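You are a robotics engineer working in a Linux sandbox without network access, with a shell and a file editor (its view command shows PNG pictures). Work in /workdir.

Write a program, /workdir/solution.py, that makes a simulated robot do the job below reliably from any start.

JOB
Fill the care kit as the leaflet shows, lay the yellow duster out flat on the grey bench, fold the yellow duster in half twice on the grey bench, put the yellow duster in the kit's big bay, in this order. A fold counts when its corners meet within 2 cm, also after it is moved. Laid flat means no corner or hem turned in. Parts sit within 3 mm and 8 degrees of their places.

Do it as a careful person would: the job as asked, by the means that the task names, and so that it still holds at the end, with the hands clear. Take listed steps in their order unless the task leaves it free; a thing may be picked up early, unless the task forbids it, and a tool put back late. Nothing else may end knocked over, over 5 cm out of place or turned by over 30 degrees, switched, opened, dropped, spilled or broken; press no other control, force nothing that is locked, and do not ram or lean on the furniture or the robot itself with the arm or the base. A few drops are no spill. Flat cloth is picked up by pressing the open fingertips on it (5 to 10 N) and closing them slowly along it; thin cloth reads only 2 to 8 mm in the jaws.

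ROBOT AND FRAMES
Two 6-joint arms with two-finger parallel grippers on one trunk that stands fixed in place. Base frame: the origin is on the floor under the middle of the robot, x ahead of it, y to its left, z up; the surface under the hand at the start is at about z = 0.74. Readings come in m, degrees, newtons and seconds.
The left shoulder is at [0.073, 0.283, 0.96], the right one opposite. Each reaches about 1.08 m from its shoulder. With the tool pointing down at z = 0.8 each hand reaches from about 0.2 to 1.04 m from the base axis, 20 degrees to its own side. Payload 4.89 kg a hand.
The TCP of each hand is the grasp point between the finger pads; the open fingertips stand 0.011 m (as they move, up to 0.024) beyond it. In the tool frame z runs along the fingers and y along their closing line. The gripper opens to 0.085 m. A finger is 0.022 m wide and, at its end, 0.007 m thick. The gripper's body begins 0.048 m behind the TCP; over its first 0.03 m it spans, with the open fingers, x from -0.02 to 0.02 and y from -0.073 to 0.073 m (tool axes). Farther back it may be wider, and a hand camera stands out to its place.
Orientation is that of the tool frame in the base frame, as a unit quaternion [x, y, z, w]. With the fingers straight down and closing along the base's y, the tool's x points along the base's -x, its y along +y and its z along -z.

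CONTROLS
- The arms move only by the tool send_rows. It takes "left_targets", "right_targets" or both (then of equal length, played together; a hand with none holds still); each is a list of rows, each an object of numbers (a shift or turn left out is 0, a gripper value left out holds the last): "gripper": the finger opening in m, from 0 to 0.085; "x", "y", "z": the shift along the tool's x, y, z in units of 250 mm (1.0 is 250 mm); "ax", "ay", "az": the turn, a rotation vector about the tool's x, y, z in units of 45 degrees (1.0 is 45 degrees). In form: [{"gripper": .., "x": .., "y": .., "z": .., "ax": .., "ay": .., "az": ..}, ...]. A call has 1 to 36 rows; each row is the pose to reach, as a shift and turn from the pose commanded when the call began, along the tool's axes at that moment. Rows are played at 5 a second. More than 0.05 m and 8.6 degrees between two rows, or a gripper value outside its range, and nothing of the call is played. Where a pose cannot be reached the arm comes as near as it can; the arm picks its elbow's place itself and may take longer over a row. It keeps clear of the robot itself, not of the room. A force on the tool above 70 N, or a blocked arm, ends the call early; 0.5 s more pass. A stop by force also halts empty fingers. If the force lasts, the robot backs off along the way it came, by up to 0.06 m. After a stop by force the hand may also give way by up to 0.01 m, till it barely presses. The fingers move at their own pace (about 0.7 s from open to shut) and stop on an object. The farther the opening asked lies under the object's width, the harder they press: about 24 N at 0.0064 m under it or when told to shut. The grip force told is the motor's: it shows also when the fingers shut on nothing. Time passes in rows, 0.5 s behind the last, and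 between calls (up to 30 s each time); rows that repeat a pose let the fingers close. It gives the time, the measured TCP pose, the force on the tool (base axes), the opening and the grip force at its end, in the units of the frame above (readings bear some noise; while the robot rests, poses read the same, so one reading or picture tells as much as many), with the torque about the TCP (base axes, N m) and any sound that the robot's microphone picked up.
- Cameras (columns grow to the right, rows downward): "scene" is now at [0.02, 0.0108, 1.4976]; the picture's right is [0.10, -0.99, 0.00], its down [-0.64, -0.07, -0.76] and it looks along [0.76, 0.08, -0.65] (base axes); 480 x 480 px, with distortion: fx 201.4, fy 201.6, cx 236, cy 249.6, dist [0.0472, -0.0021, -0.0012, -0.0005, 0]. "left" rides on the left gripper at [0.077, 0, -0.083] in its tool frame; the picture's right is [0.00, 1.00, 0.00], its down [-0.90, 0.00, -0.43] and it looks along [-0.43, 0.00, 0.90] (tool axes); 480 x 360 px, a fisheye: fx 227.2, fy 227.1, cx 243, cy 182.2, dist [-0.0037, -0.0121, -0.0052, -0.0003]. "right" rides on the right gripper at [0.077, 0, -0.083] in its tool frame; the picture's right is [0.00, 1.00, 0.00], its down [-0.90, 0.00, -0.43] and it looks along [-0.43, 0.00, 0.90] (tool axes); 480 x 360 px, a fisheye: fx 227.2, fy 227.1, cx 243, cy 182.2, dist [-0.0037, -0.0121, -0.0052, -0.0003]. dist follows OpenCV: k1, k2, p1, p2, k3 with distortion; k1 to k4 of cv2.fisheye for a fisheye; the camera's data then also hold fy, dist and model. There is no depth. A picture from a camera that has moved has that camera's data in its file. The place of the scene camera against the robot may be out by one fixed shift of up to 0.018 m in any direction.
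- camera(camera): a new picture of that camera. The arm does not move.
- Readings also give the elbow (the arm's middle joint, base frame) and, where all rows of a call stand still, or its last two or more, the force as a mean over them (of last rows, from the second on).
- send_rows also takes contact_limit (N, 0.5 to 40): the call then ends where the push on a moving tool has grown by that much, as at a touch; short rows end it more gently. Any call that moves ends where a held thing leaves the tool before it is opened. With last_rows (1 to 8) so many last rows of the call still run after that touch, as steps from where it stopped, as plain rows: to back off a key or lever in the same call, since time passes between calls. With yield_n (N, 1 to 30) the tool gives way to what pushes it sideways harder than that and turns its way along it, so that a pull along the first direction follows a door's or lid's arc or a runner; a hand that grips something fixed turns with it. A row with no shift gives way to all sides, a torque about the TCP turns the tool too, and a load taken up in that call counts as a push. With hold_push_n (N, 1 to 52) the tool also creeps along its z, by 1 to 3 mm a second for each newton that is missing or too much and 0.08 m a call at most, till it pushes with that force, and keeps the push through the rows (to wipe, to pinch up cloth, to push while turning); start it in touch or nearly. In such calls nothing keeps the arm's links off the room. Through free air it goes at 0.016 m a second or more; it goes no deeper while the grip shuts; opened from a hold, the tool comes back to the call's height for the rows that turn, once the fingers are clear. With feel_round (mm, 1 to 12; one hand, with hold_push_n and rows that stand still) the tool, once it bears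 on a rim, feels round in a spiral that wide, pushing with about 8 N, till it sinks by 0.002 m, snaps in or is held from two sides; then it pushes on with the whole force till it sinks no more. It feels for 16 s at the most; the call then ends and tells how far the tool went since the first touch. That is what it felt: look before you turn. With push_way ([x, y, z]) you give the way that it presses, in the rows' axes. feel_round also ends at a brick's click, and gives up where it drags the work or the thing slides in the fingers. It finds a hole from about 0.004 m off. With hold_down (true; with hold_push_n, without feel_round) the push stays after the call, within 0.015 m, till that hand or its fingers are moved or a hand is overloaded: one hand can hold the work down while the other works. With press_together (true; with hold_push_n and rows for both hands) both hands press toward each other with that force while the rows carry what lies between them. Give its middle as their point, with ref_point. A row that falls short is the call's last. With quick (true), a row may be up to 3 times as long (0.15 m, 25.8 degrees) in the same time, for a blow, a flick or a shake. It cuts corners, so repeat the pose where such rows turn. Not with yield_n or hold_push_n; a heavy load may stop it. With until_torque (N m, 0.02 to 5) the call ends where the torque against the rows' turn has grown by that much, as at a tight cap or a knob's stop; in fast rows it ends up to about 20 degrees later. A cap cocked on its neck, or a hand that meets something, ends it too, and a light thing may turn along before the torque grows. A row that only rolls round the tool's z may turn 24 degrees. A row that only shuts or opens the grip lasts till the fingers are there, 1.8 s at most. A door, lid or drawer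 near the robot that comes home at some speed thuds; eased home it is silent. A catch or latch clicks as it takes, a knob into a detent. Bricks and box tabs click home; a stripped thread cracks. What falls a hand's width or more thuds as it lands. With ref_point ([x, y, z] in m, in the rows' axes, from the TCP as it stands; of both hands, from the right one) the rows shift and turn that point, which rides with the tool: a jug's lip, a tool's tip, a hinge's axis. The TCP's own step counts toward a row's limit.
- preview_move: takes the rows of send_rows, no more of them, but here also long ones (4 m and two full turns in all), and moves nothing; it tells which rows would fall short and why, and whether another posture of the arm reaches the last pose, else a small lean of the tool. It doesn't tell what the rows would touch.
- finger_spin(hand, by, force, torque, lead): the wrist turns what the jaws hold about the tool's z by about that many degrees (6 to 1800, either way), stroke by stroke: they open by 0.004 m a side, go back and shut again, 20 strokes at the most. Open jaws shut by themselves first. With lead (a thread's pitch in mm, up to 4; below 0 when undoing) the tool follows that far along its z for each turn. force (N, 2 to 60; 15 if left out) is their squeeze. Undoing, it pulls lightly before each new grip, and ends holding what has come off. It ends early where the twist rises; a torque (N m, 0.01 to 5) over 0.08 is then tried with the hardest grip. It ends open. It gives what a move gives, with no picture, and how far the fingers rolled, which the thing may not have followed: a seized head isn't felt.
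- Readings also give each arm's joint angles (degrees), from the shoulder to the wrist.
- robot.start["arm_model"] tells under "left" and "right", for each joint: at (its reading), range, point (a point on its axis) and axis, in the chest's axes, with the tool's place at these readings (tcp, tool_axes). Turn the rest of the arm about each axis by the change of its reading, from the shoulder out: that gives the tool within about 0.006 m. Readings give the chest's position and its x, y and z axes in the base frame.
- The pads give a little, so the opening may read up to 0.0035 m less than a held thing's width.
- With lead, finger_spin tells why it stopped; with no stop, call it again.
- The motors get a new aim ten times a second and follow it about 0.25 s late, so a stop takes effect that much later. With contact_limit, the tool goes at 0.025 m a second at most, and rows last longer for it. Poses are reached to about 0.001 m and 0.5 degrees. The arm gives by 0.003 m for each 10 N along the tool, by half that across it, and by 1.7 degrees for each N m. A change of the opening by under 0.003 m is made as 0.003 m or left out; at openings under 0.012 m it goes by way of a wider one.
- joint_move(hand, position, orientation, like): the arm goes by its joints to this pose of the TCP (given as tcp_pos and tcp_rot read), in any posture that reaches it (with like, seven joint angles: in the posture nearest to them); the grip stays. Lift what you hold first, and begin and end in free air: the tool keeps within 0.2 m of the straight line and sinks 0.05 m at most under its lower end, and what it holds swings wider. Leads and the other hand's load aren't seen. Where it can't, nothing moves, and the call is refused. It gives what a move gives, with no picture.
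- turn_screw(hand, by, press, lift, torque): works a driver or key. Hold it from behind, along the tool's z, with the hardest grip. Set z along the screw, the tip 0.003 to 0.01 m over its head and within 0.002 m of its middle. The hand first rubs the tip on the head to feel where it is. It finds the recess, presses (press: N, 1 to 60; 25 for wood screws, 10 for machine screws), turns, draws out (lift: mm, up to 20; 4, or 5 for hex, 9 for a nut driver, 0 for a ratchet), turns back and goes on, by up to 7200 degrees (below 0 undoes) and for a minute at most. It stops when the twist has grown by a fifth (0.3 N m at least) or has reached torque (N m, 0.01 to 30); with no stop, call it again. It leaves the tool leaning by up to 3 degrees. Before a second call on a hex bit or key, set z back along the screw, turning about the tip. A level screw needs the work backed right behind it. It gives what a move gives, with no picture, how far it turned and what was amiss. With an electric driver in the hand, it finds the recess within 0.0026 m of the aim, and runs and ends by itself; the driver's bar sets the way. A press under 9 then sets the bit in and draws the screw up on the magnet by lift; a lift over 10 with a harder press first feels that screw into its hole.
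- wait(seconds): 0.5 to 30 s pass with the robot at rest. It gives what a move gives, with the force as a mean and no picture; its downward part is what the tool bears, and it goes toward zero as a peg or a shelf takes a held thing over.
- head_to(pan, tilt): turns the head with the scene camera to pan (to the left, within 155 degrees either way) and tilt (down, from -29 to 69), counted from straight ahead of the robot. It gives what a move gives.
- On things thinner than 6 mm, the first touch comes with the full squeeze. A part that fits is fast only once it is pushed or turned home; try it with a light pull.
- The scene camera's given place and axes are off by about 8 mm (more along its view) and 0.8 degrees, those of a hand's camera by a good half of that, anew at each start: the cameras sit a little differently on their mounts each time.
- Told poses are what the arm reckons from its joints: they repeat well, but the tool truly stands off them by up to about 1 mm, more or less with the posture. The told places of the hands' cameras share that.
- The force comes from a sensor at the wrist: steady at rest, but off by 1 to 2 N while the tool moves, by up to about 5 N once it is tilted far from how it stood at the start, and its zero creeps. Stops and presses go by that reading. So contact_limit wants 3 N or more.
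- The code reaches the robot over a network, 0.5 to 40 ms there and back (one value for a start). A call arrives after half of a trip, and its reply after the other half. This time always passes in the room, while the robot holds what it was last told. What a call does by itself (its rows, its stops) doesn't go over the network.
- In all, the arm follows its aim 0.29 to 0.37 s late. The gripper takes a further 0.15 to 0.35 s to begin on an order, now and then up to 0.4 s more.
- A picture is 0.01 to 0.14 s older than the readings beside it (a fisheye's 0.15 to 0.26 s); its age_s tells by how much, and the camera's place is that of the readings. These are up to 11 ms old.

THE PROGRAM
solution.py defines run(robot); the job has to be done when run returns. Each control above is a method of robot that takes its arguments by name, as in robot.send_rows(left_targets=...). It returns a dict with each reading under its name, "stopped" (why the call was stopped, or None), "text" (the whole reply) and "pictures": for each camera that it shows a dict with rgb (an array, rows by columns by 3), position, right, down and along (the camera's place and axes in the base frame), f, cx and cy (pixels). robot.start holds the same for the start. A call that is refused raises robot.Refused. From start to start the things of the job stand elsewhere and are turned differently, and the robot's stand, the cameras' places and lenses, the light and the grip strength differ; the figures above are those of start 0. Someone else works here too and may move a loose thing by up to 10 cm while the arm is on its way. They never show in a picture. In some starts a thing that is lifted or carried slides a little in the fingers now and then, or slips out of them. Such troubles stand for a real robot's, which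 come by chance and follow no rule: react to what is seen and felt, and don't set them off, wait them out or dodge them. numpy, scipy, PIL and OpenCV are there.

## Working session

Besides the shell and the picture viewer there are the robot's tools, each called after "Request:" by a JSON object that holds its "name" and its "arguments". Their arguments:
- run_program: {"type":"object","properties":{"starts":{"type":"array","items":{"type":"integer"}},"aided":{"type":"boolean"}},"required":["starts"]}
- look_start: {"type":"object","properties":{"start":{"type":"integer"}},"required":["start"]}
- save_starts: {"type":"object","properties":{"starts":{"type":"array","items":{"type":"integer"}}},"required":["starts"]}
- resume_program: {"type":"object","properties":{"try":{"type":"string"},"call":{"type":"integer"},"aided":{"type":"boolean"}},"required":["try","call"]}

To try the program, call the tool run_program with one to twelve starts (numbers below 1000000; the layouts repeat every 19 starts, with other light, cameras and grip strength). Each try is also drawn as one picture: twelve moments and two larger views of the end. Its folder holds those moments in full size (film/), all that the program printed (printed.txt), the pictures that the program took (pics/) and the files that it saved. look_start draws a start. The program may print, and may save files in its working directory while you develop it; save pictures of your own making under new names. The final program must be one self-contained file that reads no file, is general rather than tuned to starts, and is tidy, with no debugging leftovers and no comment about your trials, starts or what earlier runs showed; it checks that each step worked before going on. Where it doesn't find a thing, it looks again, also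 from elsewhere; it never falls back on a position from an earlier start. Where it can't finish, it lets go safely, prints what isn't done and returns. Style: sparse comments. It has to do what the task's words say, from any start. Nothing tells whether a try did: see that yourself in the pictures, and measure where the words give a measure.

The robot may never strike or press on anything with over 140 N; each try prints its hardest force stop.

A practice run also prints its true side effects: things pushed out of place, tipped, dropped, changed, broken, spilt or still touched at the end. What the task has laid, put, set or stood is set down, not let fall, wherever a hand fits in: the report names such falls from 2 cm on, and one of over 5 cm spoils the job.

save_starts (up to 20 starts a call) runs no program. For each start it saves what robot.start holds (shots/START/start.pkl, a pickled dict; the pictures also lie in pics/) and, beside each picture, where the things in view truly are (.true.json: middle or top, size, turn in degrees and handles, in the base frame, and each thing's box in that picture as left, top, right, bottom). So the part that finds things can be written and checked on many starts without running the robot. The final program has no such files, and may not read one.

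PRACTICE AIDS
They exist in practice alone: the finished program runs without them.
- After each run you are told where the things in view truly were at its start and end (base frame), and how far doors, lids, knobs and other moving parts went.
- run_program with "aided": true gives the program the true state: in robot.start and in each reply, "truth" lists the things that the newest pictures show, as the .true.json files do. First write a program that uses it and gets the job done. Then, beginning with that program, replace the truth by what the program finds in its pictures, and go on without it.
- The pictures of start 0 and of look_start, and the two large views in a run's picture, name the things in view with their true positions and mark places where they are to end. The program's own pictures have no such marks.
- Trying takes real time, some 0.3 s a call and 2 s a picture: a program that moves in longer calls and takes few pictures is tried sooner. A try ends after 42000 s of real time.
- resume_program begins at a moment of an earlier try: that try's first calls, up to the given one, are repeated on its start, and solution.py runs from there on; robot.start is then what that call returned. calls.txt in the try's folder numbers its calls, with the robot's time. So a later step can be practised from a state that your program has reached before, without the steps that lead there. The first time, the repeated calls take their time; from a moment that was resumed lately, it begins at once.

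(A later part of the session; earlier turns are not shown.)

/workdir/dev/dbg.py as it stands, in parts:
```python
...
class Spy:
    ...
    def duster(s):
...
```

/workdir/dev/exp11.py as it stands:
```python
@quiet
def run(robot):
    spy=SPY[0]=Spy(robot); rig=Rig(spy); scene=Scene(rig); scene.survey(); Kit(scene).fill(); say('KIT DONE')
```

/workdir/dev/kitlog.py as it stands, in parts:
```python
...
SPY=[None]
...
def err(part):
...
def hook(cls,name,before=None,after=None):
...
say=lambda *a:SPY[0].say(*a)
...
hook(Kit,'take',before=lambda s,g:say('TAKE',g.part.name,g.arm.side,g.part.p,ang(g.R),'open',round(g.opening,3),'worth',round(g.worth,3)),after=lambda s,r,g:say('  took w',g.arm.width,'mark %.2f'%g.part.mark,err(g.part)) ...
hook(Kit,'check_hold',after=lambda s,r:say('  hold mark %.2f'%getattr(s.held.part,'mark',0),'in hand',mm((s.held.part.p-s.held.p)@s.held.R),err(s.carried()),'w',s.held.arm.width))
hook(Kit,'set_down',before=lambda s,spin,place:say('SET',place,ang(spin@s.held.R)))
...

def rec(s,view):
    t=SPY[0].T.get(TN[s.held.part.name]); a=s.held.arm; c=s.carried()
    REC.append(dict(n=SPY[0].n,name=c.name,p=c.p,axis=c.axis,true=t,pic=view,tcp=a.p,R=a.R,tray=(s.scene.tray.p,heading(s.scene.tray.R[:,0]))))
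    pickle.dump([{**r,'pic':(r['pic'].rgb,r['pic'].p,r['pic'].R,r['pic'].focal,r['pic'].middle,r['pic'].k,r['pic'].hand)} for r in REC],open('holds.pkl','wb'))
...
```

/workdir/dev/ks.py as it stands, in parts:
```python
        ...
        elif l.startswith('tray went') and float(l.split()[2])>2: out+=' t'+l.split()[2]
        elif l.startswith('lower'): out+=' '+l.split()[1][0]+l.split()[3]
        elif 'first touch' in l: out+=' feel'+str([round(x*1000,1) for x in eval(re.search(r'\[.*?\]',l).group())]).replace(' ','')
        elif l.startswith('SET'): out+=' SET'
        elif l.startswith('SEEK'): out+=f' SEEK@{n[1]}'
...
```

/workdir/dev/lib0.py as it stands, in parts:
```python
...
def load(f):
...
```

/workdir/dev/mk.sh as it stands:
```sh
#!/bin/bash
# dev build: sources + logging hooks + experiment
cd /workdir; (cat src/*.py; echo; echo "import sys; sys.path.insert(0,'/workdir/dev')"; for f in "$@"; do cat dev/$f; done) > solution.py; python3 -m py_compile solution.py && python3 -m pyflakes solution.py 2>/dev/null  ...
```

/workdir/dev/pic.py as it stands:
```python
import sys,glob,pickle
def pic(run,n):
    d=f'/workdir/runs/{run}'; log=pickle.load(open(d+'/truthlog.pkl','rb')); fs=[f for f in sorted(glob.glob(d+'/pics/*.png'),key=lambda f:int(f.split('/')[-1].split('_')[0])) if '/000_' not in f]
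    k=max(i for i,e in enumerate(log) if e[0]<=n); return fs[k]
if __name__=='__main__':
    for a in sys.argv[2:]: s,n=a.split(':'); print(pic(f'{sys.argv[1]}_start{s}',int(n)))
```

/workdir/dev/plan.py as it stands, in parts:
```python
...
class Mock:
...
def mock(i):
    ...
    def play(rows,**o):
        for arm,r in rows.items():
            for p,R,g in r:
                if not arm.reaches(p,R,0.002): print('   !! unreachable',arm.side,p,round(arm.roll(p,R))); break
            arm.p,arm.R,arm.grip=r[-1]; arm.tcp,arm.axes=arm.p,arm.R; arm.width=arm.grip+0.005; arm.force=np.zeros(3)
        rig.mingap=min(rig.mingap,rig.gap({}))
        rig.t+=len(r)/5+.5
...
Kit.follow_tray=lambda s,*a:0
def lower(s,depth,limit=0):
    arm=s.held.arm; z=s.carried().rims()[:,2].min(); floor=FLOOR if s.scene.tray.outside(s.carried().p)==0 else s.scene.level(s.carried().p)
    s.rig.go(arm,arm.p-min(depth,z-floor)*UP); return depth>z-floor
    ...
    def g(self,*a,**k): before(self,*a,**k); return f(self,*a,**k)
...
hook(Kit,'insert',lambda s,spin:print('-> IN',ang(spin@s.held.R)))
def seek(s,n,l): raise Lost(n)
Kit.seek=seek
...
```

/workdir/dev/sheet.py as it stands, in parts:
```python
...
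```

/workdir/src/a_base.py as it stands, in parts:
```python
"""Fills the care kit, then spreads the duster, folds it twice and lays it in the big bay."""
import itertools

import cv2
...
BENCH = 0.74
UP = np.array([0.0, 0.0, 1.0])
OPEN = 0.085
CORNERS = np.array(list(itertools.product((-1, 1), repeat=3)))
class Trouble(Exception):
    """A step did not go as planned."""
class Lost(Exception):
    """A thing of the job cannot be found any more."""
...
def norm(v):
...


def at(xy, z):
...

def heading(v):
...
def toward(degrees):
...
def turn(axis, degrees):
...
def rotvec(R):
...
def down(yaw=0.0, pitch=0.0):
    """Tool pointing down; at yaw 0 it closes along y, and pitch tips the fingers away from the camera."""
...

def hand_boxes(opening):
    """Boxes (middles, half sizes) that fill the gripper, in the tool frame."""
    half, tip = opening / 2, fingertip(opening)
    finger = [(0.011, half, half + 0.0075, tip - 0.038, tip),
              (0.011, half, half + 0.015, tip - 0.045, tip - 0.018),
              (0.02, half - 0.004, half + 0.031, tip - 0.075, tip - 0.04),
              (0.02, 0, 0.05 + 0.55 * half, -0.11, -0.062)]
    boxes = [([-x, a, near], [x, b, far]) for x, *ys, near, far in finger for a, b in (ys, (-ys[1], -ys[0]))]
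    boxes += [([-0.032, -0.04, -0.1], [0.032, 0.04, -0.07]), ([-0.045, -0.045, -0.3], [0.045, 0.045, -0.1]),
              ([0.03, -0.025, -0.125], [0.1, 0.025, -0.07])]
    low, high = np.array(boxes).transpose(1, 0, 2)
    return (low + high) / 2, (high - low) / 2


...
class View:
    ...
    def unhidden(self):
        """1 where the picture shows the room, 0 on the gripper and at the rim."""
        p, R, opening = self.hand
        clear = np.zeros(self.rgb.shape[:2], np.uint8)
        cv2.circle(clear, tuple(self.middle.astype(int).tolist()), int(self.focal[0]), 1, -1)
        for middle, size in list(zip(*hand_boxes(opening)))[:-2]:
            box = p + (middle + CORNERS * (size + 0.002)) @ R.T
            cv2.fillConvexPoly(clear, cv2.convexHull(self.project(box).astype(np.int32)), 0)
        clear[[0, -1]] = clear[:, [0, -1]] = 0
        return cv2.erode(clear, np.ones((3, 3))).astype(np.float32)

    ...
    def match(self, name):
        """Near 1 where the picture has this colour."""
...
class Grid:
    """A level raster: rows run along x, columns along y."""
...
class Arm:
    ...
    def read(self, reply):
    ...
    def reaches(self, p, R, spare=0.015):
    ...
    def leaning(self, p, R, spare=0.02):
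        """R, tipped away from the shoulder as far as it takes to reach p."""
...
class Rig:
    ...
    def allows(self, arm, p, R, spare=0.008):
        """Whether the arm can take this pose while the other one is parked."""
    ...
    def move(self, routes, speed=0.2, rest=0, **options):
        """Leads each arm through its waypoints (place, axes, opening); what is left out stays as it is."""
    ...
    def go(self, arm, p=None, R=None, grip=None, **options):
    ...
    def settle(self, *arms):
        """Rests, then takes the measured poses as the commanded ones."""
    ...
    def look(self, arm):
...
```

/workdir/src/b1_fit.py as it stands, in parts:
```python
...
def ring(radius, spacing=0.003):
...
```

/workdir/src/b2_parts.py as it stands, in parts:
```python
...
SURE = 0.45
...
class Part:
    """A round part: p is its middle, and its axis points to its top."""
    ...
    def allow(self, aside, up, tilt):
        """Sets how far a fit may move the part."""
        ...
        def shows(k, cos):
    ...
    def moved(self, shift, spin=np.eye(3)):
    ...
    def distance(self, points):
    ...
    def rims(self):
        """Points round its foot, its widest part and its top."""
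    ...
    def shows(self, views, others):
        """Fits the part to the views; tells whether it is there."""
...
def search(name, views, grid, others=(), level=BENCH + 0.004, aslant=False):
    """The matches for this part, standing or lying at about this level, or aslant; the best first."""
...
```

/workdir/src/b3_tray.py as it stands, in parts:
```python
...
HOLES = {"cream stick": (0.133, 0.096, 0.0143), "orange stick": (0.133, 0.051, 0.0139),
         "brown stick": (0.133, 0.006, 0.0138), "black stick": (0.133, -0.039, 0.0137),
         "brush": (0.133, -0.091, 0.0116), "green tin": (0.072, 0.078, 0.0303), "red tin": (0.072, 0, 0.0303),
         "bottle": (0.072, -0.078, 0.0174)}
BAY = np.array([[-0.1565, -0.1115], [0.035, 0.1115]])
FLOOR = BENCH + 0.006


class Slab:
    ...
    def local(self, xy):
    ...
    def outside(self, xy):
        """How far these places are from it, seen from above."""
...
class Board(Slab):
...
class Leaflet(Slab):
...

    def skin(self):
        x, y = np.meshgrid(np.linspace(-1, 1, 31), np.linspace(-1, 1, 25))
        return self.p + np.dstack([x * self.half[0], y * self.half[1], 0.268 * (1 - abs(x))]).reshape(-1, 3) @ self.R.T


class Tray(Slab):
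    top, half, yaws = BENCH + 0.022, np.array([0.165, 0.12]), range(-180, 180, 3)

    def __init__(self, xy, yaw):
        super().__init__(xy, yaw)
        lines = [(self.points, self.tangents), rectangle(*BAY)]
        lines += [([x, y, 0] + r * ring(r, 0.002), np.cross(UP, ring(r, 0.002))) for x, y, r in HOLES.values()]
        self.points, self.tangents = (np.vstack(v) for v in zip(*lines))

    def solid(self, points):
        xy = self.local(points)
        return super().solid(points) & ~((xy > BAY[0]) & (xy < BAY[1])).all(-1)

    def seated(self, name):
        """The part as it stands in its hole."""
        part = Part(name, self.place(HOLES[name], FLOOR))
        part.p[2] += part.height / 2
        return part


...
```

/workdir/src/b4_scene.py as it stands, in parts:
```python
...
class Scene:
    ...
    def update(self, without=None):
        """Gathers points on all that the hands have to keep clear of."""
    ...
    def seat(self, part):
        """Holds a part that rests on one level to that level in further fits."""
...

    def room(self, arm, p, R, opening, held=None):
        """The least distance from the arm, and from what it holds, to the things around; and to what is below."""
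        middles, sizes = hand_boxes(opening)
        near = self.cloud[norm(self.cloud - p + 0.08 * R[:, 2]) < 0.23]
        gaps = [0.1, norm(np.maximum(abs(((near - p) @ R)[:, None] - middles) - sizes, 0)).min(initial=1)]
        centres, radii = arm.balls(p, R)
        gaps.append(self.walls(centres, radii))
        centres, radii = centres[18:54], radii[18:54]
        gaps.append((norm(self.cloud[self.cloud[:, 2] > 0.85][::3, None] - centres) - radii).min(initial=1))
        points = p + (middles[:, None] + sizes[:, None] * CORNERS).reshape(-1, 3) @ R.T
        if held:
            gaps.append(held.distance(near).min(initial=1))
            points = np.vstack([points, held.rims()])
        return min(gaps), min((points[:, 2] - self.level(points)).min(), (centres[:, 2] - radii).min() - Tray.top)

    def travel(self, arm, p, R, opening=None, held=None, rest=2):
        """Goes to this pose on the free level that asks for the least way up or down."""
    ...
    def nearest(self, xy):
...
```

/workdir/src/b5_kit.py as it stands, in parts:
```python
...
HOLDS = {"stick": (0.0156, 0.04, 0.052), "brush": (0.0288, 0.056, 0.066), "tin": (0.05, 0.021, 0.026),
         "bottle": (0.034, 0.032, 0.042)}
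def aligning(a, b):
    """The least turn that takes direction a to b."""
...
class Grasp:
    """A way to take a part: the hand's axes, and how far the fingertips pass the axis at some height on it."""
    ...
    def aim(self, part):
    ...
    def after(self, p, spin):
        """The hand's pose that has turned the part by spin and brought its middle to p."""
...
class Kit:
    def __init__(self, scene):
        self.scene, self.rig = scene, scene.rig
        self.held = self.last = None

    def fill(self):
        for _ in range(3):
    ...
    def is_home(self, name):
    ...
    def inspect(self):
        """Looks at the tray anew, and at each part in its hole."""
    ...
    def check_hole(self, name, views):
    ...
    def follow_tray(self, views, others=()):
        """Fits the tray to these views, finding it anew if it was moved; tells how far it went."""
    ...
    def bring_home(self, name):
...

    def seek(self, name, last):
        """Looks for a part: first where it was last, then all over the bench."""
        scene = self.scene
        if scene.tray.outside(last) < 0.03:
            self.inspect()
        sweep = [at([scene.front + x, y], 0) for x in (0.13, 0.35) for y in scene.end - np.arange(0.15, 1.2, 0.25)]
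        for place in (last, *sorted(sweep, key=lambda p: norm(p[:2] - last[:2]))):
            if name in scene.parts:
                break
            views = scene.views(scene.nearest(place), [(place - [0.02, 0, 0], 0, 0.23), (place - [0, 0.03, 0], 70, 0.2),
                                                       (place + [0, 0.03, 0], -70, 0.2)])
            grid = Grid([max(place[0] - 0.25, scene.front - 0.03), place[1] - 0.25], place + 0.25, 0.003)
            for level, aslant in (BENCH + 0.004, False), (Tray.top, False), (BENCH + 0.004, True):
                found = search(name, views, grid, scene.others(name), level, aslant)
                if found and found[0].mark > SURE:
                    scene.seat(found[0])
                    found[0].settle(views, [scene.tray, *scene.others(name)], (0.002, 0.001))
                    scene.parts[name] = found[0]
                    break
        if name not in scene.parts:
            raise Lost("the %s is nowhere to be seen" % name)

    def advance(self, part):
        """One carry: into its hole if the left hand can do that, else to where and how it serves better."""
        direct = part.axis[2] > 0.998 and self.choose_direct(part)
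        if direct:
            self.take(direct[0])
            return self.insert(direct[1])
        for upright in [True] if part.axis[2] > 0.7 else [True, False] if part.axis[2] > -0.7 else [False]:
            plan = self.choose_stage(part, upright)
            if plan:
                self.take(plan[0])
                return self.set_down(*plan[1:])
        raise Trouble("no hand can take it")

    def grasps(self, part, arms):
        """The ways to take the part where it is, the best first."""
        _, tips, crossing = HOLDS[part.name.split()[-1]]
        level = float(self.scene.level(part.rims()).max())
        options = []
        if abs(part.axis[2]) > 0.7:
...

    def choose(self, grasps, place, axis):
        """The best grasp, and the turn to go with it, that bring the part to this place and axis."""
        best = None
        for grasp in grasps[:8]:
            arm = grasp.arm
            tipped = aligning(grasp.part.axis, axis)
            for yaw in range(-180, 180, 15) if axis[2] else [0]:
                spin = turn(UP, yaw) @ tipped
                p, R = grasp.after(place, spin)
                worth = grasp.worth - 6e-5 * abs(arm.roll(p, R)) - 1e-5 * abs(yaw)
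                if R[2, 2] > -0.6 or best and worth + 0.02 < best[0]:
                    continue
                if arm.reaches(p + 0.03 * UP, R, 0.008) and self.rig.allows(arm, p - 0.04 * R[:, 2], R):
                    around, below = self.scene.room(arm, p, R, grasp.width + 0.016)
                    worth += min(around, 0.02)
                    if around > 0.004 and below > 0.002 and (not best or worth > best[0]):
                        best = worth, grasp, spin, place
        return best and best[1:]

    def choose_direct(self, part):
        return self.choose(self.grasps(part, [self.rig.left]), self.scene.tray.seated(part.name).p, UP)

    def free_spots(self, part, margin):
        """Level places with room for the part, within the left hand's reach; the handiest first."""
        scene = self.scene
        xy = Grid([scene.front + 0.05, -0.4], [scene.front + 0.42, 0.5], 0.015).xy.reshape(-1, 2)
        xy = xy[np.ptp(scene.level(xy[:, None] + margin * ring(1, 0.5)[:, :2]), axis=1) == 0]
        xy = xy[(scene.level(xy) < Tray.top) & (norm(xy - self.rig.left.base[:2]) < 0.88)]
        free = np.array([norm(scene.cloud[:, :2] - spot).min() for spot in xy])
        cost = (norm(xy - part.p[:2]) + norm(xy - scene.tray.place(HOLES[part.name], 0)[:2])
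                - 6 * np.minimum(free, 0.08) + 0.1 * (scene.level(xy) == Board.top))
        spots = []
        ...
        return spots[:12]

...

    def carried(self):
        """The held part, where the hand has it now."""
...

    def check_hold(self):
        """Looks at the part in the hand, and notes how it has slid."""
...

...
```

View /workdir/dev/a.png

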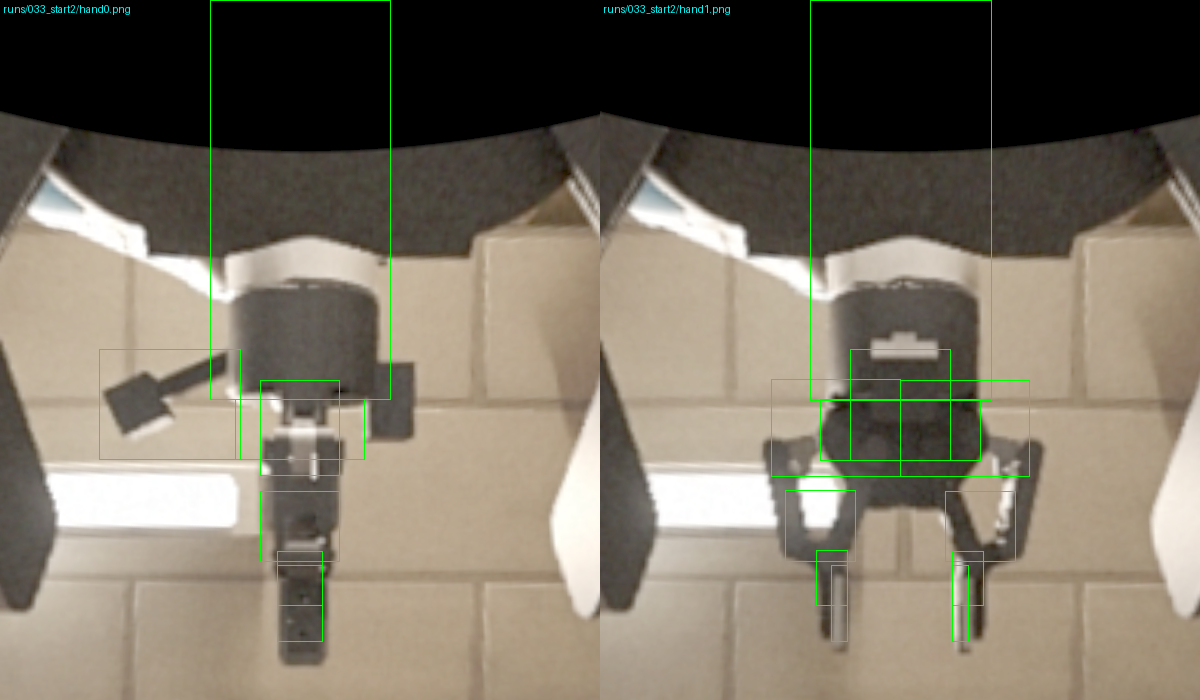

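```bash
cd /workdir && cat > dev/ins.py <<'EOF'
import sys,glob,re,collections
S=collections.defaultdict(list)
for pre in sys.argv[1:]:
  for d in sorted(glob.glob(f'/workdir/runs/{pre}*')):
    cur=None
    for l in open(d+'/log.txt'):
        l=re.sub(r'^\s*\[[^\]]*\]\s*','',l.rstrip())
        if l.startswith('TAKE'): name=l.split()[1]; cur=None
        if l.startswith('INSERT'): cur=[d.split('start')[1]+':']; S[name].append(cur)
        if cur is not None:
            if l.startswith('lower'): cur.append(l.split()[1][0]+l.split()[3])
            if 'first touch' in l: cur.append('f'+str([round(x*1000,1) for x in eval(re.search(r'\[.*?\]',l).group())]).replace(' ',''))
            if l.startswith('home'): cur.append('' if 'True' in l else 'NO'); cur=None
for n,v in S.items():
    ok=[c for c in v if len(c)==4 and c[1][0]=='F' and c[3]=='']
    print(n,len(ok),'/',len(v),'floor',sorted(float(c[2][1:]) for c in ok)); [print('    ',' '.join(c)) for c in v if c not in ok]
EOF
python3 dev/ins.py 029 031
```

```text
cream 7 / 19 floor [5.8, 6.0, 6.1, 6.3, 7.8, 8.1, 8.7]
     19: F13.7 T6.0
     20: F14.3 T6.0
     21: T20.8 f[-0.2,0.7,-2.3] T3.7 
     26: T21.4 f[-0.4,-0.2,-15.3] T6.1 
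     31: T21.3 f[-0.3,0.1,-15.2] T6.0 
     35: F14.2 T6.0
     37: T21.9
     21: T21.1 f[-0.1,-0.1,-15.4] T5.7 
     25: T21.5 f[-0.1,0.3,-3.2] T3.2 
     26: T21.0 f[0.2,0.7,-1.0] T5.0 
     29: T21.4 f[1.0,-0.8,-15.2] T6.0 
     36: F-10.0
orange 10 / 16 floor [5.5, 5.8, 5.8, 5.8, 5.8, 5.9, 6.0, 6.1, 6.1, 8.2]
     29: F14.2 T5.7
     31: F13.9 T5.7
     34: F-10.0
     26: T23.3 f[0.3,0.3,-15.0] T8.3 
     32: T20.7 f[0.5,-1.1,-15.0] T5.6 
     37: T20.9 f[-0.6,-0.1,-15.0] T6.1 
brown 11 / 15 floor [5.6, 5.6, 5.6, 5.8, 5.8, 5.9, 5.9, 6.0, 6.1, 6.1, 6.1]
     21: T20.2 f[-0.1,0.5,-1.0] T4.5 
     29: T21.0 f[0.0,0.4,-0.3] T5.6 
     31: T20.5 f[-0.4,0.3,-1.3] T4.6 
     26: T21.1 f[0.3,-0.1,-1.1] T4.8 
black 10 / 16 floor [5.4, 5.6, 5.7, 5.7, 5.8, 5.9, 5.9, 5.9, 6.0, 6.0]
     26: T21.3 f[-0.3,-0.3,-15.2] T6.2 
     29: T20.7 f[0.2,0.2,-0.1] T5.7 NO
     29: T20.1 f[0.8,2.8,-15.9] T4.1 
     19:
     32: T21.5 f[1.0,2.1,-16.0] T5.4 
     35: T20.6 f[-0.2,1.0,-2.2] T3.6 
brush 9 / 13 floor [5.5, 5.7, 5.8, 5.8, 5.8, 6.0, 6.0, 6.2, 12.9]
     21: T21.9 f[0.1,-2.0,-8.8] F1.0
     26: F-10.0
     26: T25.8 f[2.4,1.8,-19.5] T5.8 
     32: T21.8 f[-1.4,4.4,-4.1] T17.5 f[3.6,-3.3,-3.6] T14.0 
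green 7 / 14 floor [5.5, 5.5, 5.6, 5.6, 5.9, 6.2, 10.4]
     26:
     26: T21.1 f[-4.5,0.4,-3.8] T4.8
     31: T21.6 f[0.0,0.0,-13.8] T7.0 
     21: T19.9 f[-2.0,-1.2,-7.3] T11.7 
     25: T15.2
     26: T20.9 f[0.2,-0.2,-14.7] T5.3 
     41: T20.6 f[0.0,-0.4,-3.4] T2.4 
red 7 / 10 floor [5.0, 5.7, 5.7, 5.7, 5.8, 5.9, 6.2]
     34: T23.0
     34: T21.0 f[0.3,-0.2,-13.8] T6.4 
     25: F-10.0
bottle 7 / 8 floor [5.8, 5.9, 5.9, 6.0, 6.1, 6.4, 6.6]
     41: T18.8 f[-0.5,1.3,-1.4] T17.2 f[4.4,-3.4,-0.8] T15.8 
```

```bash
cd /workdir && cat > dev/moved.py <<'EOF'
import sys,glob,pickle,re,numpy as np
for pre in sys.argv[1:]:
  for d in sorted(glob.glob(f'/workdir/runs/{pre}*')):
    try: log=pickle.load(open(d+'/truthlog.pkl','rb'))
    except Exception: continue
    take={}
    for l in open(d+'/log.txt'):
        m=re.match(r'\[(\d+) .*\] (?:TAKE) (\w+)',l)
        if m: take.setdefault(m[2],int(m[1]))
    last={}
    for n,c,T,*_ in log:
        for t in T or []:
            p=t.get('centre') or t.get('top'); k=t['name']
            key={'round':'brush','oil':'bottle'}.get(k.split()[0],k.split()[0])
            if p is None: continue
            if k in last and np.linalg.norm(np.array(p)-last[k][1])>0.012 and last[k][0]<=take.get(key,1e9)+3 and (key not in take or n<take[key]+6): print(d.split('/')[-1],k,'calls',last[k][0],n,'take',take.get(key),last[k][1],p)
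            last[k]=(n,np.array(p))
EOF
python3 dev/moved.py 023 029 031 | head -30
```

```text
(no output)
```

```bash
cd /workdir && python3 - <<'EOF'
import re
f='src/a_base.py'; s=open(f).read()
s=s.replace("""    boxes += [([-0.032, -0.04, -0.1], [0.032, 0.04, -0.07]), ([-0.045, -0.045, -0.3], [0.045, 0.045, -0.1]),
              ([0.03, -0.025, -0.125], [0.1, 0.025, -0.07])]""","""    boxes += [([-0.032, -0.04, -0.1], [0.032, 0.04, -0.07]), ([-0.045, -0.045, -0.3], [0.045, 0.045, -0.1]),
              ([0.03, -0.025, -0.125], [0.1, 0.025, -0.07]), ([-0.055, -0.03, -0.125], [-0.03, 0.03, -0.077])]""")
s=s.replace("list(zip(*hand_boxes(opening)))[:-2]","list(zip(*hand_boxes(opening)))[:-3]")
open(f,'w').write(s)
EOF
cat > dev/t.py <<'EOF'
from plan import *
def setup(i,name,p,axis):
    sc=mock(i)
    for n in HOLES:
        if n==name: break
        sc.parts[n]=sc.tray.seated(n)
    sc.parts[name]=Part(name,p,axis); sc.update(name); return sc,Kit(sc),sc.parts[name]
for i,name,p,axis in [(16,'green tin',[0.5956,-0.4837,0.7661],UP),(17,'cream stick',[0.8955,0.2932,0.7598],turn([0,1,0],114)@UP),(13,'brush',[0.8102,0.2817,0.7755],toward(180))]:
    sc,k,part=setup(i,name,p,axis)
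    print(i,name,[len(k.grasps(part,[a])) for a in sc.rig.arms],[s.round(2).tolist() for s in k.free_spots(part,0.037)],sc.leaflet.p,sc.tray.p)
    try: k.advance(part)
    except Trouble as e: print(e)
EOF
cd dev && python3 t.py; cd ..; python3 dev/sheet.py dev/a.png 3 1.0 r $(python3 dev/pic.py 031 36:56 32:132 35:150)
```

```text
16 green tin [0, 64] [[0.65, 0.06, 0.74], [0.59, 0.06, 0.74], [0.72, 0.05, 0.74], [0.59, 0.17, 0.75], [0.59, 0.21, 0.75], [0.54, 0.06, 0.74], [0.54, 0.17, 0.75], [0.59, 0.27, 0.75], [0.6, -0.26, 0.74], [0.54, 0.21, 0.75], [0.56, -0.26, 0.74], [0.48, 0.05, 0.74]] [ 0.926 -0.045  0.74 ] [0.605 0.235 0.762]
  green tin r y0 l0 o74 w32 -> SET [0.65 0.06 0.76] y30 l0
17 cream stick [1, 0] [[0.91, 0.3, 0.74], [0.91, 0.35, 0.74], [0.91, 0.26, 0.74], [0.86, 0.39, 0.74], [0.81, 0.39, 0.74], [0.9, 0.41, 0.74], [0.76, 0.39, 0.74], [0.86, 0.44, 0.74], [0.81, 0.44, 0.74], [0.9, 0.45, 0.74], [0.76, 0.44, 0.74], [0.86, 0.48, 0.74]] [ 1.005 -0.06   0.74 ] [0.705 0.235 0.762]
  cream stick l y0 l0 o40 w32 -> SET [0.68 0.21 0.75] y-45 l26
13 brush [2, 4] [[0.86, 0.32, 0.74], [0.79, 0.17, 0.74], [0.86, 0.36, 0.74], [0.64, 0.27, 0.75], [0.64, 0.32, 0.75], [0.79, 0.11, 0.74], [0.64, 0.36, 0.75], [0.6, 0.27, 0.75], [0.86, 0.42, 0.74], [0.6, 0.32, 0.75], [0.86, 0.47, 0.74], [0.74, 0.17, 0.74]] [0.955 0.04  0.74 ] [0.655 0.335 0.762]
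  brush l y-0 l42 o53 w16 -> SET [0.78 0.18 0.78] y-75 l48
```

View /workdir/dev/a.png

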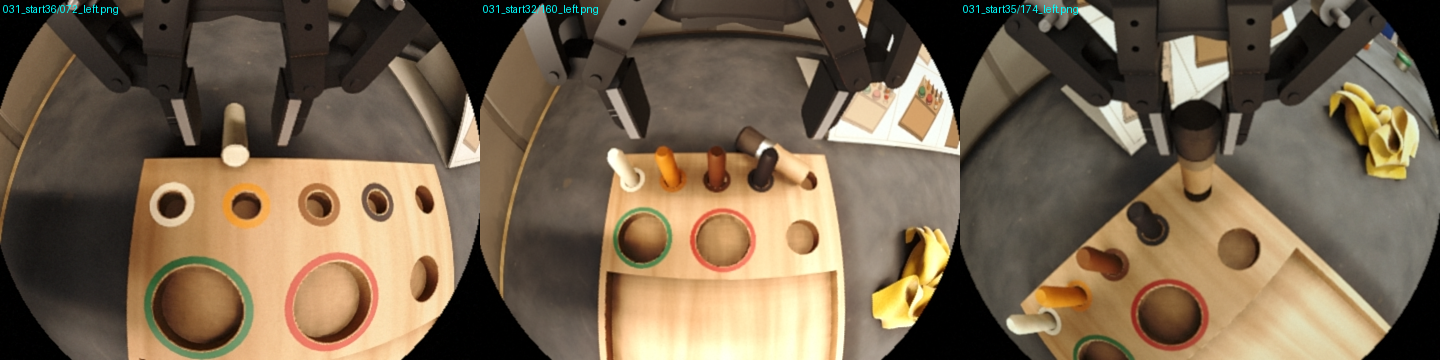

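```bash
cd /workdir && python3 - <<'EOF'
f='src/b5_kit.py'; s=open(f).read()
def sub(a,b,new):
    global s
    i=s.index(a); j=s.index(b,i) if b else len(s)
    s=s[:i]+new+s[j:]
s=s.replace("""        self.held = self.last = None
""","""        self.held = self.last = None
        self.doubted, self.failed = [], []
""")
sub("    def seek(self","    def choose(self",'''    def seek(self, name, last):
        """Looks for a part: first where it was last, then all over the bench."""
        scene = self.scene
        if scene.tray.outside(last) < 0.03:
            self.inspect()
        sweep = [at([scene.front + x, y], 0) for x in (0.13, 0.33, 0.55) for y in scene.end - np.arange(0.12, 1.2, 0.25)]
        sweep = [place for place in sweep if scene.leaflet.outside(place) > 0.02]
        for place in (last, *sorted(sweep, key=lambda p: norm(p[:2] - last[:2]))):
            if name in scene.parts:
                return
            try:
                self.spot(name, place, scene.views(scene.nearest(place), [
                    (place - [0.02, 0, 0], 0, 0.23), (place - [0, 0.03, 0], 70, 0.2), (place + [0, 0.03, 0], -70, 0.2)]))
            except Trouble as trouble:
                print("%s: %s" % (name, trouble))
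        if name not in scene.parts:
            raise Lost("the %s is nowhere to be seen" % name)

    def spot(self, name, place, views):
        scene, best = self.scene, SURE
        grid = Grid([max(place[0] - 0.25, scene.front - 0.03), place[1] - 0.25], place + 0.25, 0.003)
        for level, aslant in (BENCH + 0.004, False), (Tray.top, False), (BENCH + 0.004, True):
            found = search(name, views, grid, scene.others(name), level, aslant) if best < 0.68 else []
            for part in [part for part in found if not scene.leaflet.screens(part.p)][:2]:
                scene.seat(part)
                if part.settle(views, [scene.tray, *scene.others(name)], (0.002, 0.001)) > best:
                    scene.parts[name], best = part, part.mark + 0.05

    def advance(self, part):
        """One carry: into its hole if the left hand can do that, else to where and how it serves better."""
        direct = part.axis[2] > 0.998 and self.choose_direct(part)
        if direct:
            self.take(direct[0])
            return self.insert(direct[1])
        stances = [True] if part.axis[2] > 0.7 else [True, False] if part.axis[2] > -0.7 else [False]
        for upright, anyhow in [(upright, False) for upright in stances] + [(stances[-1], True)]:
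            plan = self.choose_stage(part, upright, anyhow)
            if plan:
                self.take(plan[0])
                return self.set_down(*plan[1:])
        self.failed = []
        raise Trouble("no hand can take it")

    def grasps(self, part, arm, anyhow=False):
        """The ways to take the part where it is, the best first; anyhow, also those that only get it out."""
        _, tips, crossing = HOLDS[part.name.split()[-1]]
        options = []
        if abs(part.axis[2]) > 0.7:
            upright = part.axis[2] > 0
            pitches = (0, 15) if part.name == "brush" else (0, 15, 30)
            pitches = (-45, -55) if not upright else (-20, 0, 20, 40) if anyhow else pitches
            for yaw, pitch in itertools.product(range(-180, 180, 15), pitches):
                R = aligning(UP, part.axis * np.sign(part.axis[2])) @ down(yaw, pitch)
                height = tips + 0.0003 * abs(pitch) if upright else part.height / 2
                options.append((R, height, [0] if upright else [0.012, 0], 0.0003 * abs(pitch) + 2e-5 * abs(yaw)))
        else:
            heights = part.height * np.array([0.15, 0.32, 0.5, 0.68, 0.85]) if anyhow else [crossing]
            leans, rolls = ((0, -25, 25), (0, -20, 20)) if anyhow else ((0, 42, 52), (0,))
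            for height, lean, roll, side in itertools.product(heights, leans, rolls, (0, 180)):
                R = turn(part.axis, roll) @ turn(np.cross(UP, part.axis), lean) @ down(heading(part.axis) + side)
                cost = anyhow * (0.2 * abs(height - part.height / 2) + 0.0002 * abs(lean) + 0.0004 * abs(roll))
                options.append((R, height, np.arange(min(part.radius, 0.014), -0.003, -0.001), cost))
        grasps = (self.tried(arm, part, *option) for option in options)
        return sorted(filter(None, grasps), key=lambda grasp: -grasp.worth)

    def tried(self, arm, part, R, height, depths, cost):
        """The deepest and widest grasp of this kind that there is room for."""
        for play in 0.012, 0.008, 0.004:
            deep = (Grasp(arm, part, R, height, past, play) for past in depths)
            grasp = next((g for g in deep if self.scene.headroom(g.p, R, g.width, g.opening) > 0.0015), None)
            if grasp is None:
                continue
            if any(arm is a and norm(grasp.p - p) < 0.012 and norm(rotvec(R.T @ S)) < 0.35 for a, p, S in self.failed):
                return None
            if not (arm.reaches(grasp.p, R) and self.rig.allows(arm, grasp.p - 0.04 * R[:, 2], R)):
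                return None
            around, below = self.scene.room(arm, grasp.p, R, grasp.opening)
            if around > 0.002 and below > 0.001:
                grasp.worth = min(around, 0.02) + play - cost + 2 * min(grasp.past, 0.003)
                return grasp
        return None

''')
s=s.replace("self.grasps(part, [self.rig.left])","self.grasps(part, self.rig.left)")
sub("    def free_spots(self","    def carried(self",'''    def free_spots(self, part, margin, arm):
        """Level places with room for the part, which this hand and the left one reach; the handiest first."""
        scene = self.scene
        xy = Grid([scene.front + 0.06, -0.4], [scene.front + 0.42, 0.5], 0.015).xy.reshape(-1, 2)
        xy = xy[np.ptp(scene.level(xy[:, None] + margin * ring(1, 0.5)[:, :2]), axis=1) == 0]
        xy = xy[(scene.level(xy) < Tray.top) & (norm(xy - self.rig.left.base[:2]) < 0.88) & (norm(xy - arm.base[:2]) < 0.9)]
        free = np.array([norm(scene.cloud[:, :2] - spot).min() for spot in xy])
        cost = (norm(xy - part.p[:2]) + norm(xy - scene.tray.place(HOLES[part.name], 0)[:2])
                - 6 * np.minimum(free, 0.08) + 0.1 * (scene.level(xy) == Board.top))
        spots = []
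        for k in np.argsort(cost):
            if free[k] > margin and all(norm(xy[k] - spot[:2]) > 0.045 for spot in (part.p, *spots)):
                spots.append(at(xy[k], scene.level(xy[k])))
        return spots[:20]

    def choose_stage(self, part, upright, anyhow):
        """A plan to put the part down, upright or lying, where the next carry will work."""
        ways = [UP] if upright else [toward(way) for way in (90, -90, 135, -135, 180, 45, -45)]
        for arm in sorted(self.rig.arms, key=lambda arm: norm(arm.base - part.p) - 0.3 * arm.sign):
            grasps = self.grasps(part, arm, anyhow)
            spots = self.free_spots(part, 0.012 + (part.radius if upright else 0.05), arm) if grasps else []
            for spot, way in itertools.product(spots, ways):
                standing = spot + UP * part.height / 2
                later = Part(part.name, standing if upright else spot + UP * part.radius, way)
                plan = self.choose(grasps, later.p, way)
                if plan and (self.choose_direct(later) if upright else
                             any(self.choose(self.grasps(later, hand), standing, UP) for hand in self.rig.arms)):
                    return plan
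        return None

    def take(self, grasp):
        scene, rig, arm, name = self.scene, self.rig, grasp.arm, grasp.part.name
        others = [scene.tray, *scene.others(name)]
        confirmed = any(norm(grasp.part.p - p) < 0.004 for p in self.doubted)
        self.failed.append((arm, grasp.p, grasp.R))
        back = grasp.R[:, 2] * (0.045 if grasp.part.radius > 0.02 else 0.07)
        scene.update()
        scene.travel(arm, grasp.p - back, arm.leaning(grasp.p - back, grasp.R, 0.008), OPEN)
        scene.update(name)
        views = []
        for opening in OPEN, grasp.opening, grasp.opening:
            views.append(rig.look(arm))
            part = grasp.part.moved(0)
            part.slack = grasp.part.slack
            scene.seat(part)
            if part.shows(views, others) and (confirmed or part.moved(0).shows(views[-1:], others)):
                grasp.aim(part)
            elif not confirmed:
                self.doubted.append(grasp.part.p)
                self.failed.pop()
                raise Trouble("it does not show where it was")
            if opening == OPEN:
                rig.go(arm, grasp.p - 0.6 * back, grasp.R, grasp.opening, rest=1)
            if norm(grasp.p - arm.p) < 0.0012:
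                break
            self.held = grasp
            if rig.go(arm, grasp.p, rest=2, contact_limit=6):
                raise Trouble("the hand touched something on its way to it")
        self.held, self.doubted = grasp, []
        rig.go(arm, grip=0, rest=1)
        if not -0.011 < arm.width - grasp.width < 0.003:
            raise Trouble("the jaws did not close on it")
        grasp.p, grasp.R = arm.tcp, arm.axes
        grasp.part.p -= grasp.R[:, 1] * ((grasp.part.p - grasp.p) @ grasp.R[:, 1])
        del scene.parts[name]
        rig.go(arm, arm.p + 0.012 * UP, speed=0.06)
        self.failed = []

''')
sub("    def check_hold(self",None,'''    def holds(self):
        return self.held.arm.grip == 0 and self.held.arm.width > self.held.width - 0.012

    def lower(self, depth, speed=0.008):
        """Goes down until the part bears on something; tells whether it does."""
        arm = self.held.arm
        stopped = self.rig.go(arm, arm.p - depth * UP, speed=speed, contact_limit=3.5)
        if stopped:
            self.rig.go(arm, rest=1)
        if not self.holds():
            raise Trouble("it slipped out of the hand")
        return bool(stopped)

    def set_down(self, spin, place):
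        self.scene.travel(self.held.arm, *self.held.after(place + 0.02 * UP, spin), held=self.carried())
        self.lower(0.032)
        self.let_go()

    def insert(self, spin):
        scene, grasp, arm = self.scene, self.held, self.held.arm
        name = grasp.part.name
        for radius in 3, 5, 7:
            scene.travel(arm, *grasp.after(scene.tray.seated(name).p + (DEPTH + 0.018) * UP, spin), held=self.carried())
            went = self.follow_tray([self.rig.look(arm)], [self.carried()])
            scene.update(name)
            if went < 0.01 and self.enter(*grasp.after(scene.tray.seated(name).p, spin), radius):
                break
        else:
            print("%s: it does not find its hole" % name)
            return self.set_aside()
        self.let_go()
        view = self.rig.look(arm)
        self.follow_tray([view])
        self.check_hole(name, [view])
        if not self.is_home(name):
            self.inspect()

    def enter(self, p, R, radius):
        """Feels the part into the hole, on whose floor it stands at this pose; tells whether it got there."""
        rig, arm = self.rig, self.held.arm

        def arrived():
            high = arm.tcp[2] - p[2]
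            return high < 0.0035 or high < DEPTH - 0.002 and self.looks_seated()

        rig.go(arm, at(p, arm.p[2]), R, rest=1)
        for high, speed in (DEPTH + 0.002, 0.01), (DEPTH - 0.004, 0.004), (-0.004, 0.008):
            if self.lower(arm.p[2] - p[2] - high, speed):
                break
        if arrived():
            return True
        rig.play({arm: [(arm.p, arm.R, 0)] * 4}, hold_push_n=7, feel_round=radius, push_way=(R.T @ -UP).tolist())
        rig.go(arm, arm.p + 0.002 * UP)
        self.lower(max(arm.p[2] - p[2], 0) + 0.006, 0.005)
        if arrived():
            return True
        rig.go(arm, at(arm.p, p[2] + DEPTH + 0.018), speed=0.03)
        return False

    def looks_seated(self):
        """Whether the held part shows on its hole's floor, rather than higher up."""
        scene, name = self.scene, self.held.part.name
        view = self.rig.look(self.held.arm)
        parts = [scene.tray.seated(name).moved(high * UP) for high in (0, 0.008, DEPTH)]
        for part in parts:
            part.allow(0.001, 0.002, 0.02)
            part.settle([view], [scene.tray, *scene.others(name)], (0.002, 0.001))
        return parts[0].sharp > max(0.5, *(part.sharp for part in parts[1:] if part.p[2] > parts[0].p[2] + 0.004))

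    def set_aside(self):
        grasp = self.held
        for spot in self.free_spots(self.carried(), 0.012 + grasp.part.radius, grasp.arm):
            plan = self.choose([grasp], spot + UP * grasp.part.height / 2, UP)
            if plan:
                return self.set_down(*plan[1:])
        raise Trouble("there is no room to set it aside")

    def let_go(self):
        grasp, arm = self.held, self.held.arm
        self.rig.settle(arm)
        self.rig.go(arm, arm.p + UP * np.clip(0.0003 * arm.force[2] - 0.0003, 0, 0.005))
        part = self.carried()
        self.rig.go(arm, grip=min(OPEN, grasp.width + 0.016), rest=1)
        self.held, self.last = None, part.p
        part.p[2] += np.clip(self.scene.level(part.p) - part.rims()[:, 2].min(), -0.016, 0)
        self.scene.seat(part)
        self.scene.parts[part.name] = part
        p = arm.p - arm.R[:, 2] * (0.04 if part.radius > 0.02 else 0.062)
        self.rig.move({arm: [(arm.p - 0.03 * arm.R[:, 2],), (p, arm.leaning(p, arm.R, 0.008)), (None, None, OPEN)]},
                      speed=0.1, rest=1)

    def abandon(self):
        """Puts down whatever is still in the hand, and backs away."""
        arm = self.held.arm
        self.rig.settle(arm)
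        self.rig.go(arm, rest=2)
        if self.holds():
            self.lower(np.clip(self.carried().rims()[:, 2].min() - BENCH + 0.01, 0.005, 0.2))
        self.let_go()
''')
s=s.replace("max(0.5, *(part.sharp for part in parts[1:] if part.p[2] > parts[0].p[2] + 0.004))","max([0.5] + [part.sharp for part in parts if part.p[2] > parts[0].p[2] + 0.004])")
open(f,'w').write(s)

f='src/b3_tray.py'; s=open(f).read()
s=s.replace("FLOOR = BENCH + 0.006\n","FLOOR, DEPTH = BENCH + 0.006, 0.016\n").replace("top, half, yaws = BENCH + 0.022,","top, half, yaws = FLOOR + DEPTH,")
s=s.replace("""    def skin(self):
        x, y = np""","""    def screens(self, xy):
        \"\"\"Whether these places lie under it or behind it, where its pictures would seem to be.\"\"\"
        x, y = np.moveaxis(self.local(xy), -1, 0)
        return (x > 0.004 - self.half[0]) & (abs(y) < self.half[1] + 0.01 + 0.3 * (x + self.half[0]))

    def skin(self):
        x, y = np""")
open(f,'w').write(s)

f='src/b4_scene.py'; s=open(f).read()
s=s.replace("""    def room(self, arm, p""","""    def headroom(self, p, R, *openings):
        \"\"\"How far the gripper stays above the bench, the board and the tray.\"\"\"
        middles, sizes = (np.vstack(v) for v in zip(*map(hand_boxes, openings)))
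        points = p + (middles[:, None] + sizes[:, None] * CORNERS).reshape(-1, 3) @ R.T
        return (points[:, 2] - self.level(points)).min()

    def room(self, arm, p""")
s=s.replace("""        points = p + (middles[:, None] + sizes[:, None] * CORNERS).reshape(-1, 3) @ R.T
        if held:
            gaps.append(held.distance(near).min(initial=1))
            points = np.vstack([points, held.rims()])
        return min(gaps), min((points[:, 2] - self.level(points)).min(), (centres[:, 2] - radii).min() - Tray.top)
""","""        below = [self.headroom(p, R, opening), (centres[:, 2] - radii).min() - Tray.top]
        if held:
            gaps.append(held.distance(near).min(initial=1))
            below.append((held.rims()[:, 2] - self.level(held.rims())).min())
        return min(gaps), min(below)
""")
open(f,'w').write(s)
f='src/a_base.py'; s=open(f).read()
s=s.replace("import itertools\n","import functools\nimport itertools\n").replace("def hand_boxes(opening):","@functools.lru_cache(64)\ndef hand_boxes(opening):")
open(f,'w').write(s)
f='dev/plan.py'; s=open(f).read()
s=s.replace("def lower(s,depth,limit=0):","def lower(s,depth,speed=0):").replace("arm.width=arm.grip+0.005;","arm.width=rig.kit.held.width if g==0 and rig.kit.held else g;")
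s=s.replace("def seek(s,n,l)","_i=Kit.__init__\ndef init(s,sc): _i(s,sc); sc.rig.kit=s\nKit.__init__=init\ndef seek(s,n,l)")
open(f,'w').write(s)
EOF
cat > dev/t.py <<'EOF'
from plan import *
import io,contextlib
rng=np.random.default_rng(int(sys.argv[1]))
bad=0;n=0
for it in range(int(sys.argv[2])):
    i=int(rng.integers(19)); name=list(HOLES)[rng.integers(8)]
    with contextlib.redirect_stdout(io.StringIO()): sc=mock(i)
    for m in HOLES:
        if m==name: break
        sc.parts[m]=sc.tray.seated(m)
    sc.update(name)
    while True:
        xy=np.array([sc.front+rng.uniform(.03,.42),sc.end-rng.uniform(.15,1.1)])
        kind=rng.choice(3,p=[.5,.25,.25]) if 'tin' in name else 1
        ax=[UP,toward(rng.uniform(0,360)),-UP][kind]
        part=Part(name,at(xy,1),ax); lv=sc.level(part.rims())
        part.p[2]-=part.rims()[:,2].min()-lv.max()
        if sc.level(part.p)==lv.max() and part.distance(sc.cloud).min()>0.001 and not sc.leaflet.screens(part.p): break
    sc.parts[name]=part; k=Kit(sc); out=io.StringIO(); t=time.time()
    with contextlib.redirect_stdout(out):
        try: k.bring_home(name); ok=True
        except (Lost,Trouble) as e: ok=False
    n+=1; bad+=not ok
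    if not ok or time.time()-t>15 or '!!' in out.getvalue(): print(ok,i,name,'rel',(xy-[sc.front,sc.end-.64]).round(3),part.axis.round(2),'lv',lv.max(),'near %.3f'%part.distance(np.vstack([sc.duster,sc.leaflet.skin()])).min(),'%.0fs'%(time.time()-t),out.getvalue().replace('\n',' |')[:170])
print(bad,'/',n)
EOF
cd dev; (timeout 550 python3 t.py 1 60 > t1.txt 2>&1 &) ; timeout 550 python3 plan.py $(seq 0 18) 2>&1 | grep -v "IN y\|no truth" | cut -c1-100 | awk '/== layout/{printf "\n%s:",$3;next} /SET/{printf " S";next} {printf " %s",$0}'; sleep 100; cat t1.txt
```

```text
0: S S S   sim 243 cpu 4 mingap 0.186
1: S S   sim 220 cpu 3 mingap 0.213
2: S S   sim 225 cpu 4 mingap 0.094
3: S   sim 215 cpu 3 mingap 0.177
4: S S   sim 226 cpu 3 mingap 0.079
5:   sim 188 cpu 3 mingap 0.128
6: S S S   sim 264 cpu 4 mingap 0.050
7:   sim 190 cpu 3 mingap 0.091
8: S   sim 209 cpu 3 mingap 0.156
9: S   sim 213 cpu 3 mingap 0.129
10: S S S   sim 246 cpu 4 mingap 0.092
11: S S S   sim 238 cpu 4 mingap 0.062
12: S S   sim 223 cpu 3 mingap 0.091
13: S S   sim 220 cpu 3 mingap 0.123
14: S   sim 208 cpu 3 mingap 0.077
15: S S   sim 226 cpu 4 mingap 0.175
16: S S S S   sim 275 cpu 5 mingap 0.095
17: S S S S   sim 279 cpu 5 mingap 0.055
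18: S S S   sim 243 cpu 4 mingap 0.233False 8 brush rel [0.152 0.088] [ 0.47 -0.88  0.  ] lv 0.74 near 0.001 1s brush: no hand can take it |
False 4 black stick rel [0.148 0.059] [0.67 0.75 0.  ] lv 0.74 near 0.014 1s black stick: no hand can take it |
False 7 black stick rel [0.139 0.029] [ 0.99 -0.12  0.  ] lv 0.74 near 0.014 1s black stick: no hand can take it |
False 8 orange stick rel [0.1   0.114] [1.   0.04 0.  ] lv 0.74 near 0.015 1s orange stick: no hand can take it |
True 1 black stick rel [0.113 0.364] [-1.   -0.04  0.  ] lv 0.746 near 0.281 1s   black stick l y2 l42 o40 w28    !! unreachable left [0.5361 0.4708 0.9039] -24 |-> SET [0.72 0.44 0.78] y-28 l48 |  black stick l y0 l0 o40 w32 -> IN y60 l0 |
False 10 cream stick rel [ 0.236 -0.091] [0.98 0.21 0.  ] lv 0.74 near 0.014 1s cream stick: no hand can take it |
False 3 orange stick rel [0.192 0.05 ] [ 0.75 -0.66  0.  ] lv 0.74 near 0.014 1s orange stick: no hand can take it |
False 12 orange stick rel [ 0.138 -0.033] [-0.94 -0.35  0.  ] lv 0.74 near 0.015 1s orange stick: no hand can take it |
False 15 black stick rel [ 0.196 -0.057] [ 0.98 -0.21  0.  ] lv 0.74 near 0.017 1s black stick: no hand can take it |
8 / 60
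```

```bash
cd /workdir && python3 - <<'EOF'
f='src/b5_kit.py'; s=open(f).read()
s=s.replace("""        self.failed = []
        raise Trouble("no hand can take it")""","""        self.failed = []
        self.scene.duster = self.scene.duster[norm(self.scene.duster - part.p) > 0.11]
        raise Trouble("no hand can take it")""")
open(f,'w').write(s)
f='dev/kitlog.py'; s=open(f).read()
i=s.index("hook(Kit,'check_hold',after=lambda"); j=s.index('\n',i)
s=s[:i]+"hook(Kit,'enter',before=lambda s,*a:say('  hold in hand',err(s.carried()),'w',s.held.arm.width))\nhook(Kit,'looks_seated',after=lambda s,r:say('  SEATED',r,err(s.scene.tray.seated(s.held.part.name))))"+s[j:]
s=s[:s.index("def rec(s,view)")]
s+='''
def dump(s,*a):
    sc=s.scene; pickle.dump(dict(parts={n:(p.p,p.axis) for n,p in sc.parts.items()},duster=sc.duster,front=sc.front,end=sc.end,slabs=[(t.p,heading(t.R[:,0])) for t in (sc.tray,sc.board,sc.leaflet)]),open('scene%d.pkl'%SPY[0].n,'wb'))
hook(Kit,'choose_stage',after=lambda s,r,p,u,anyhow:anyhow and (say('ANYHOW',bool(r)),dump(s)))
'''
open(f,'w').write(s)
f='dev/ks.py'; s=open(f).read()
s=s.replace("elif l.startswith('SET'):","elif l.startswith(('SEATED','ANYHOW')): out+=' !'+l[:48].replace(' ','')\n        elif l.startswith('SET'):")
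s=s.replace("elif l.startswith('lower'): out+=","elif l.startswith('lower') and l.split()[1]=='True': out+=")
open(f,'w').write(s)
EOF
dev/mk.sh kitlog.py exp11.py
```

```text
(no output)
```

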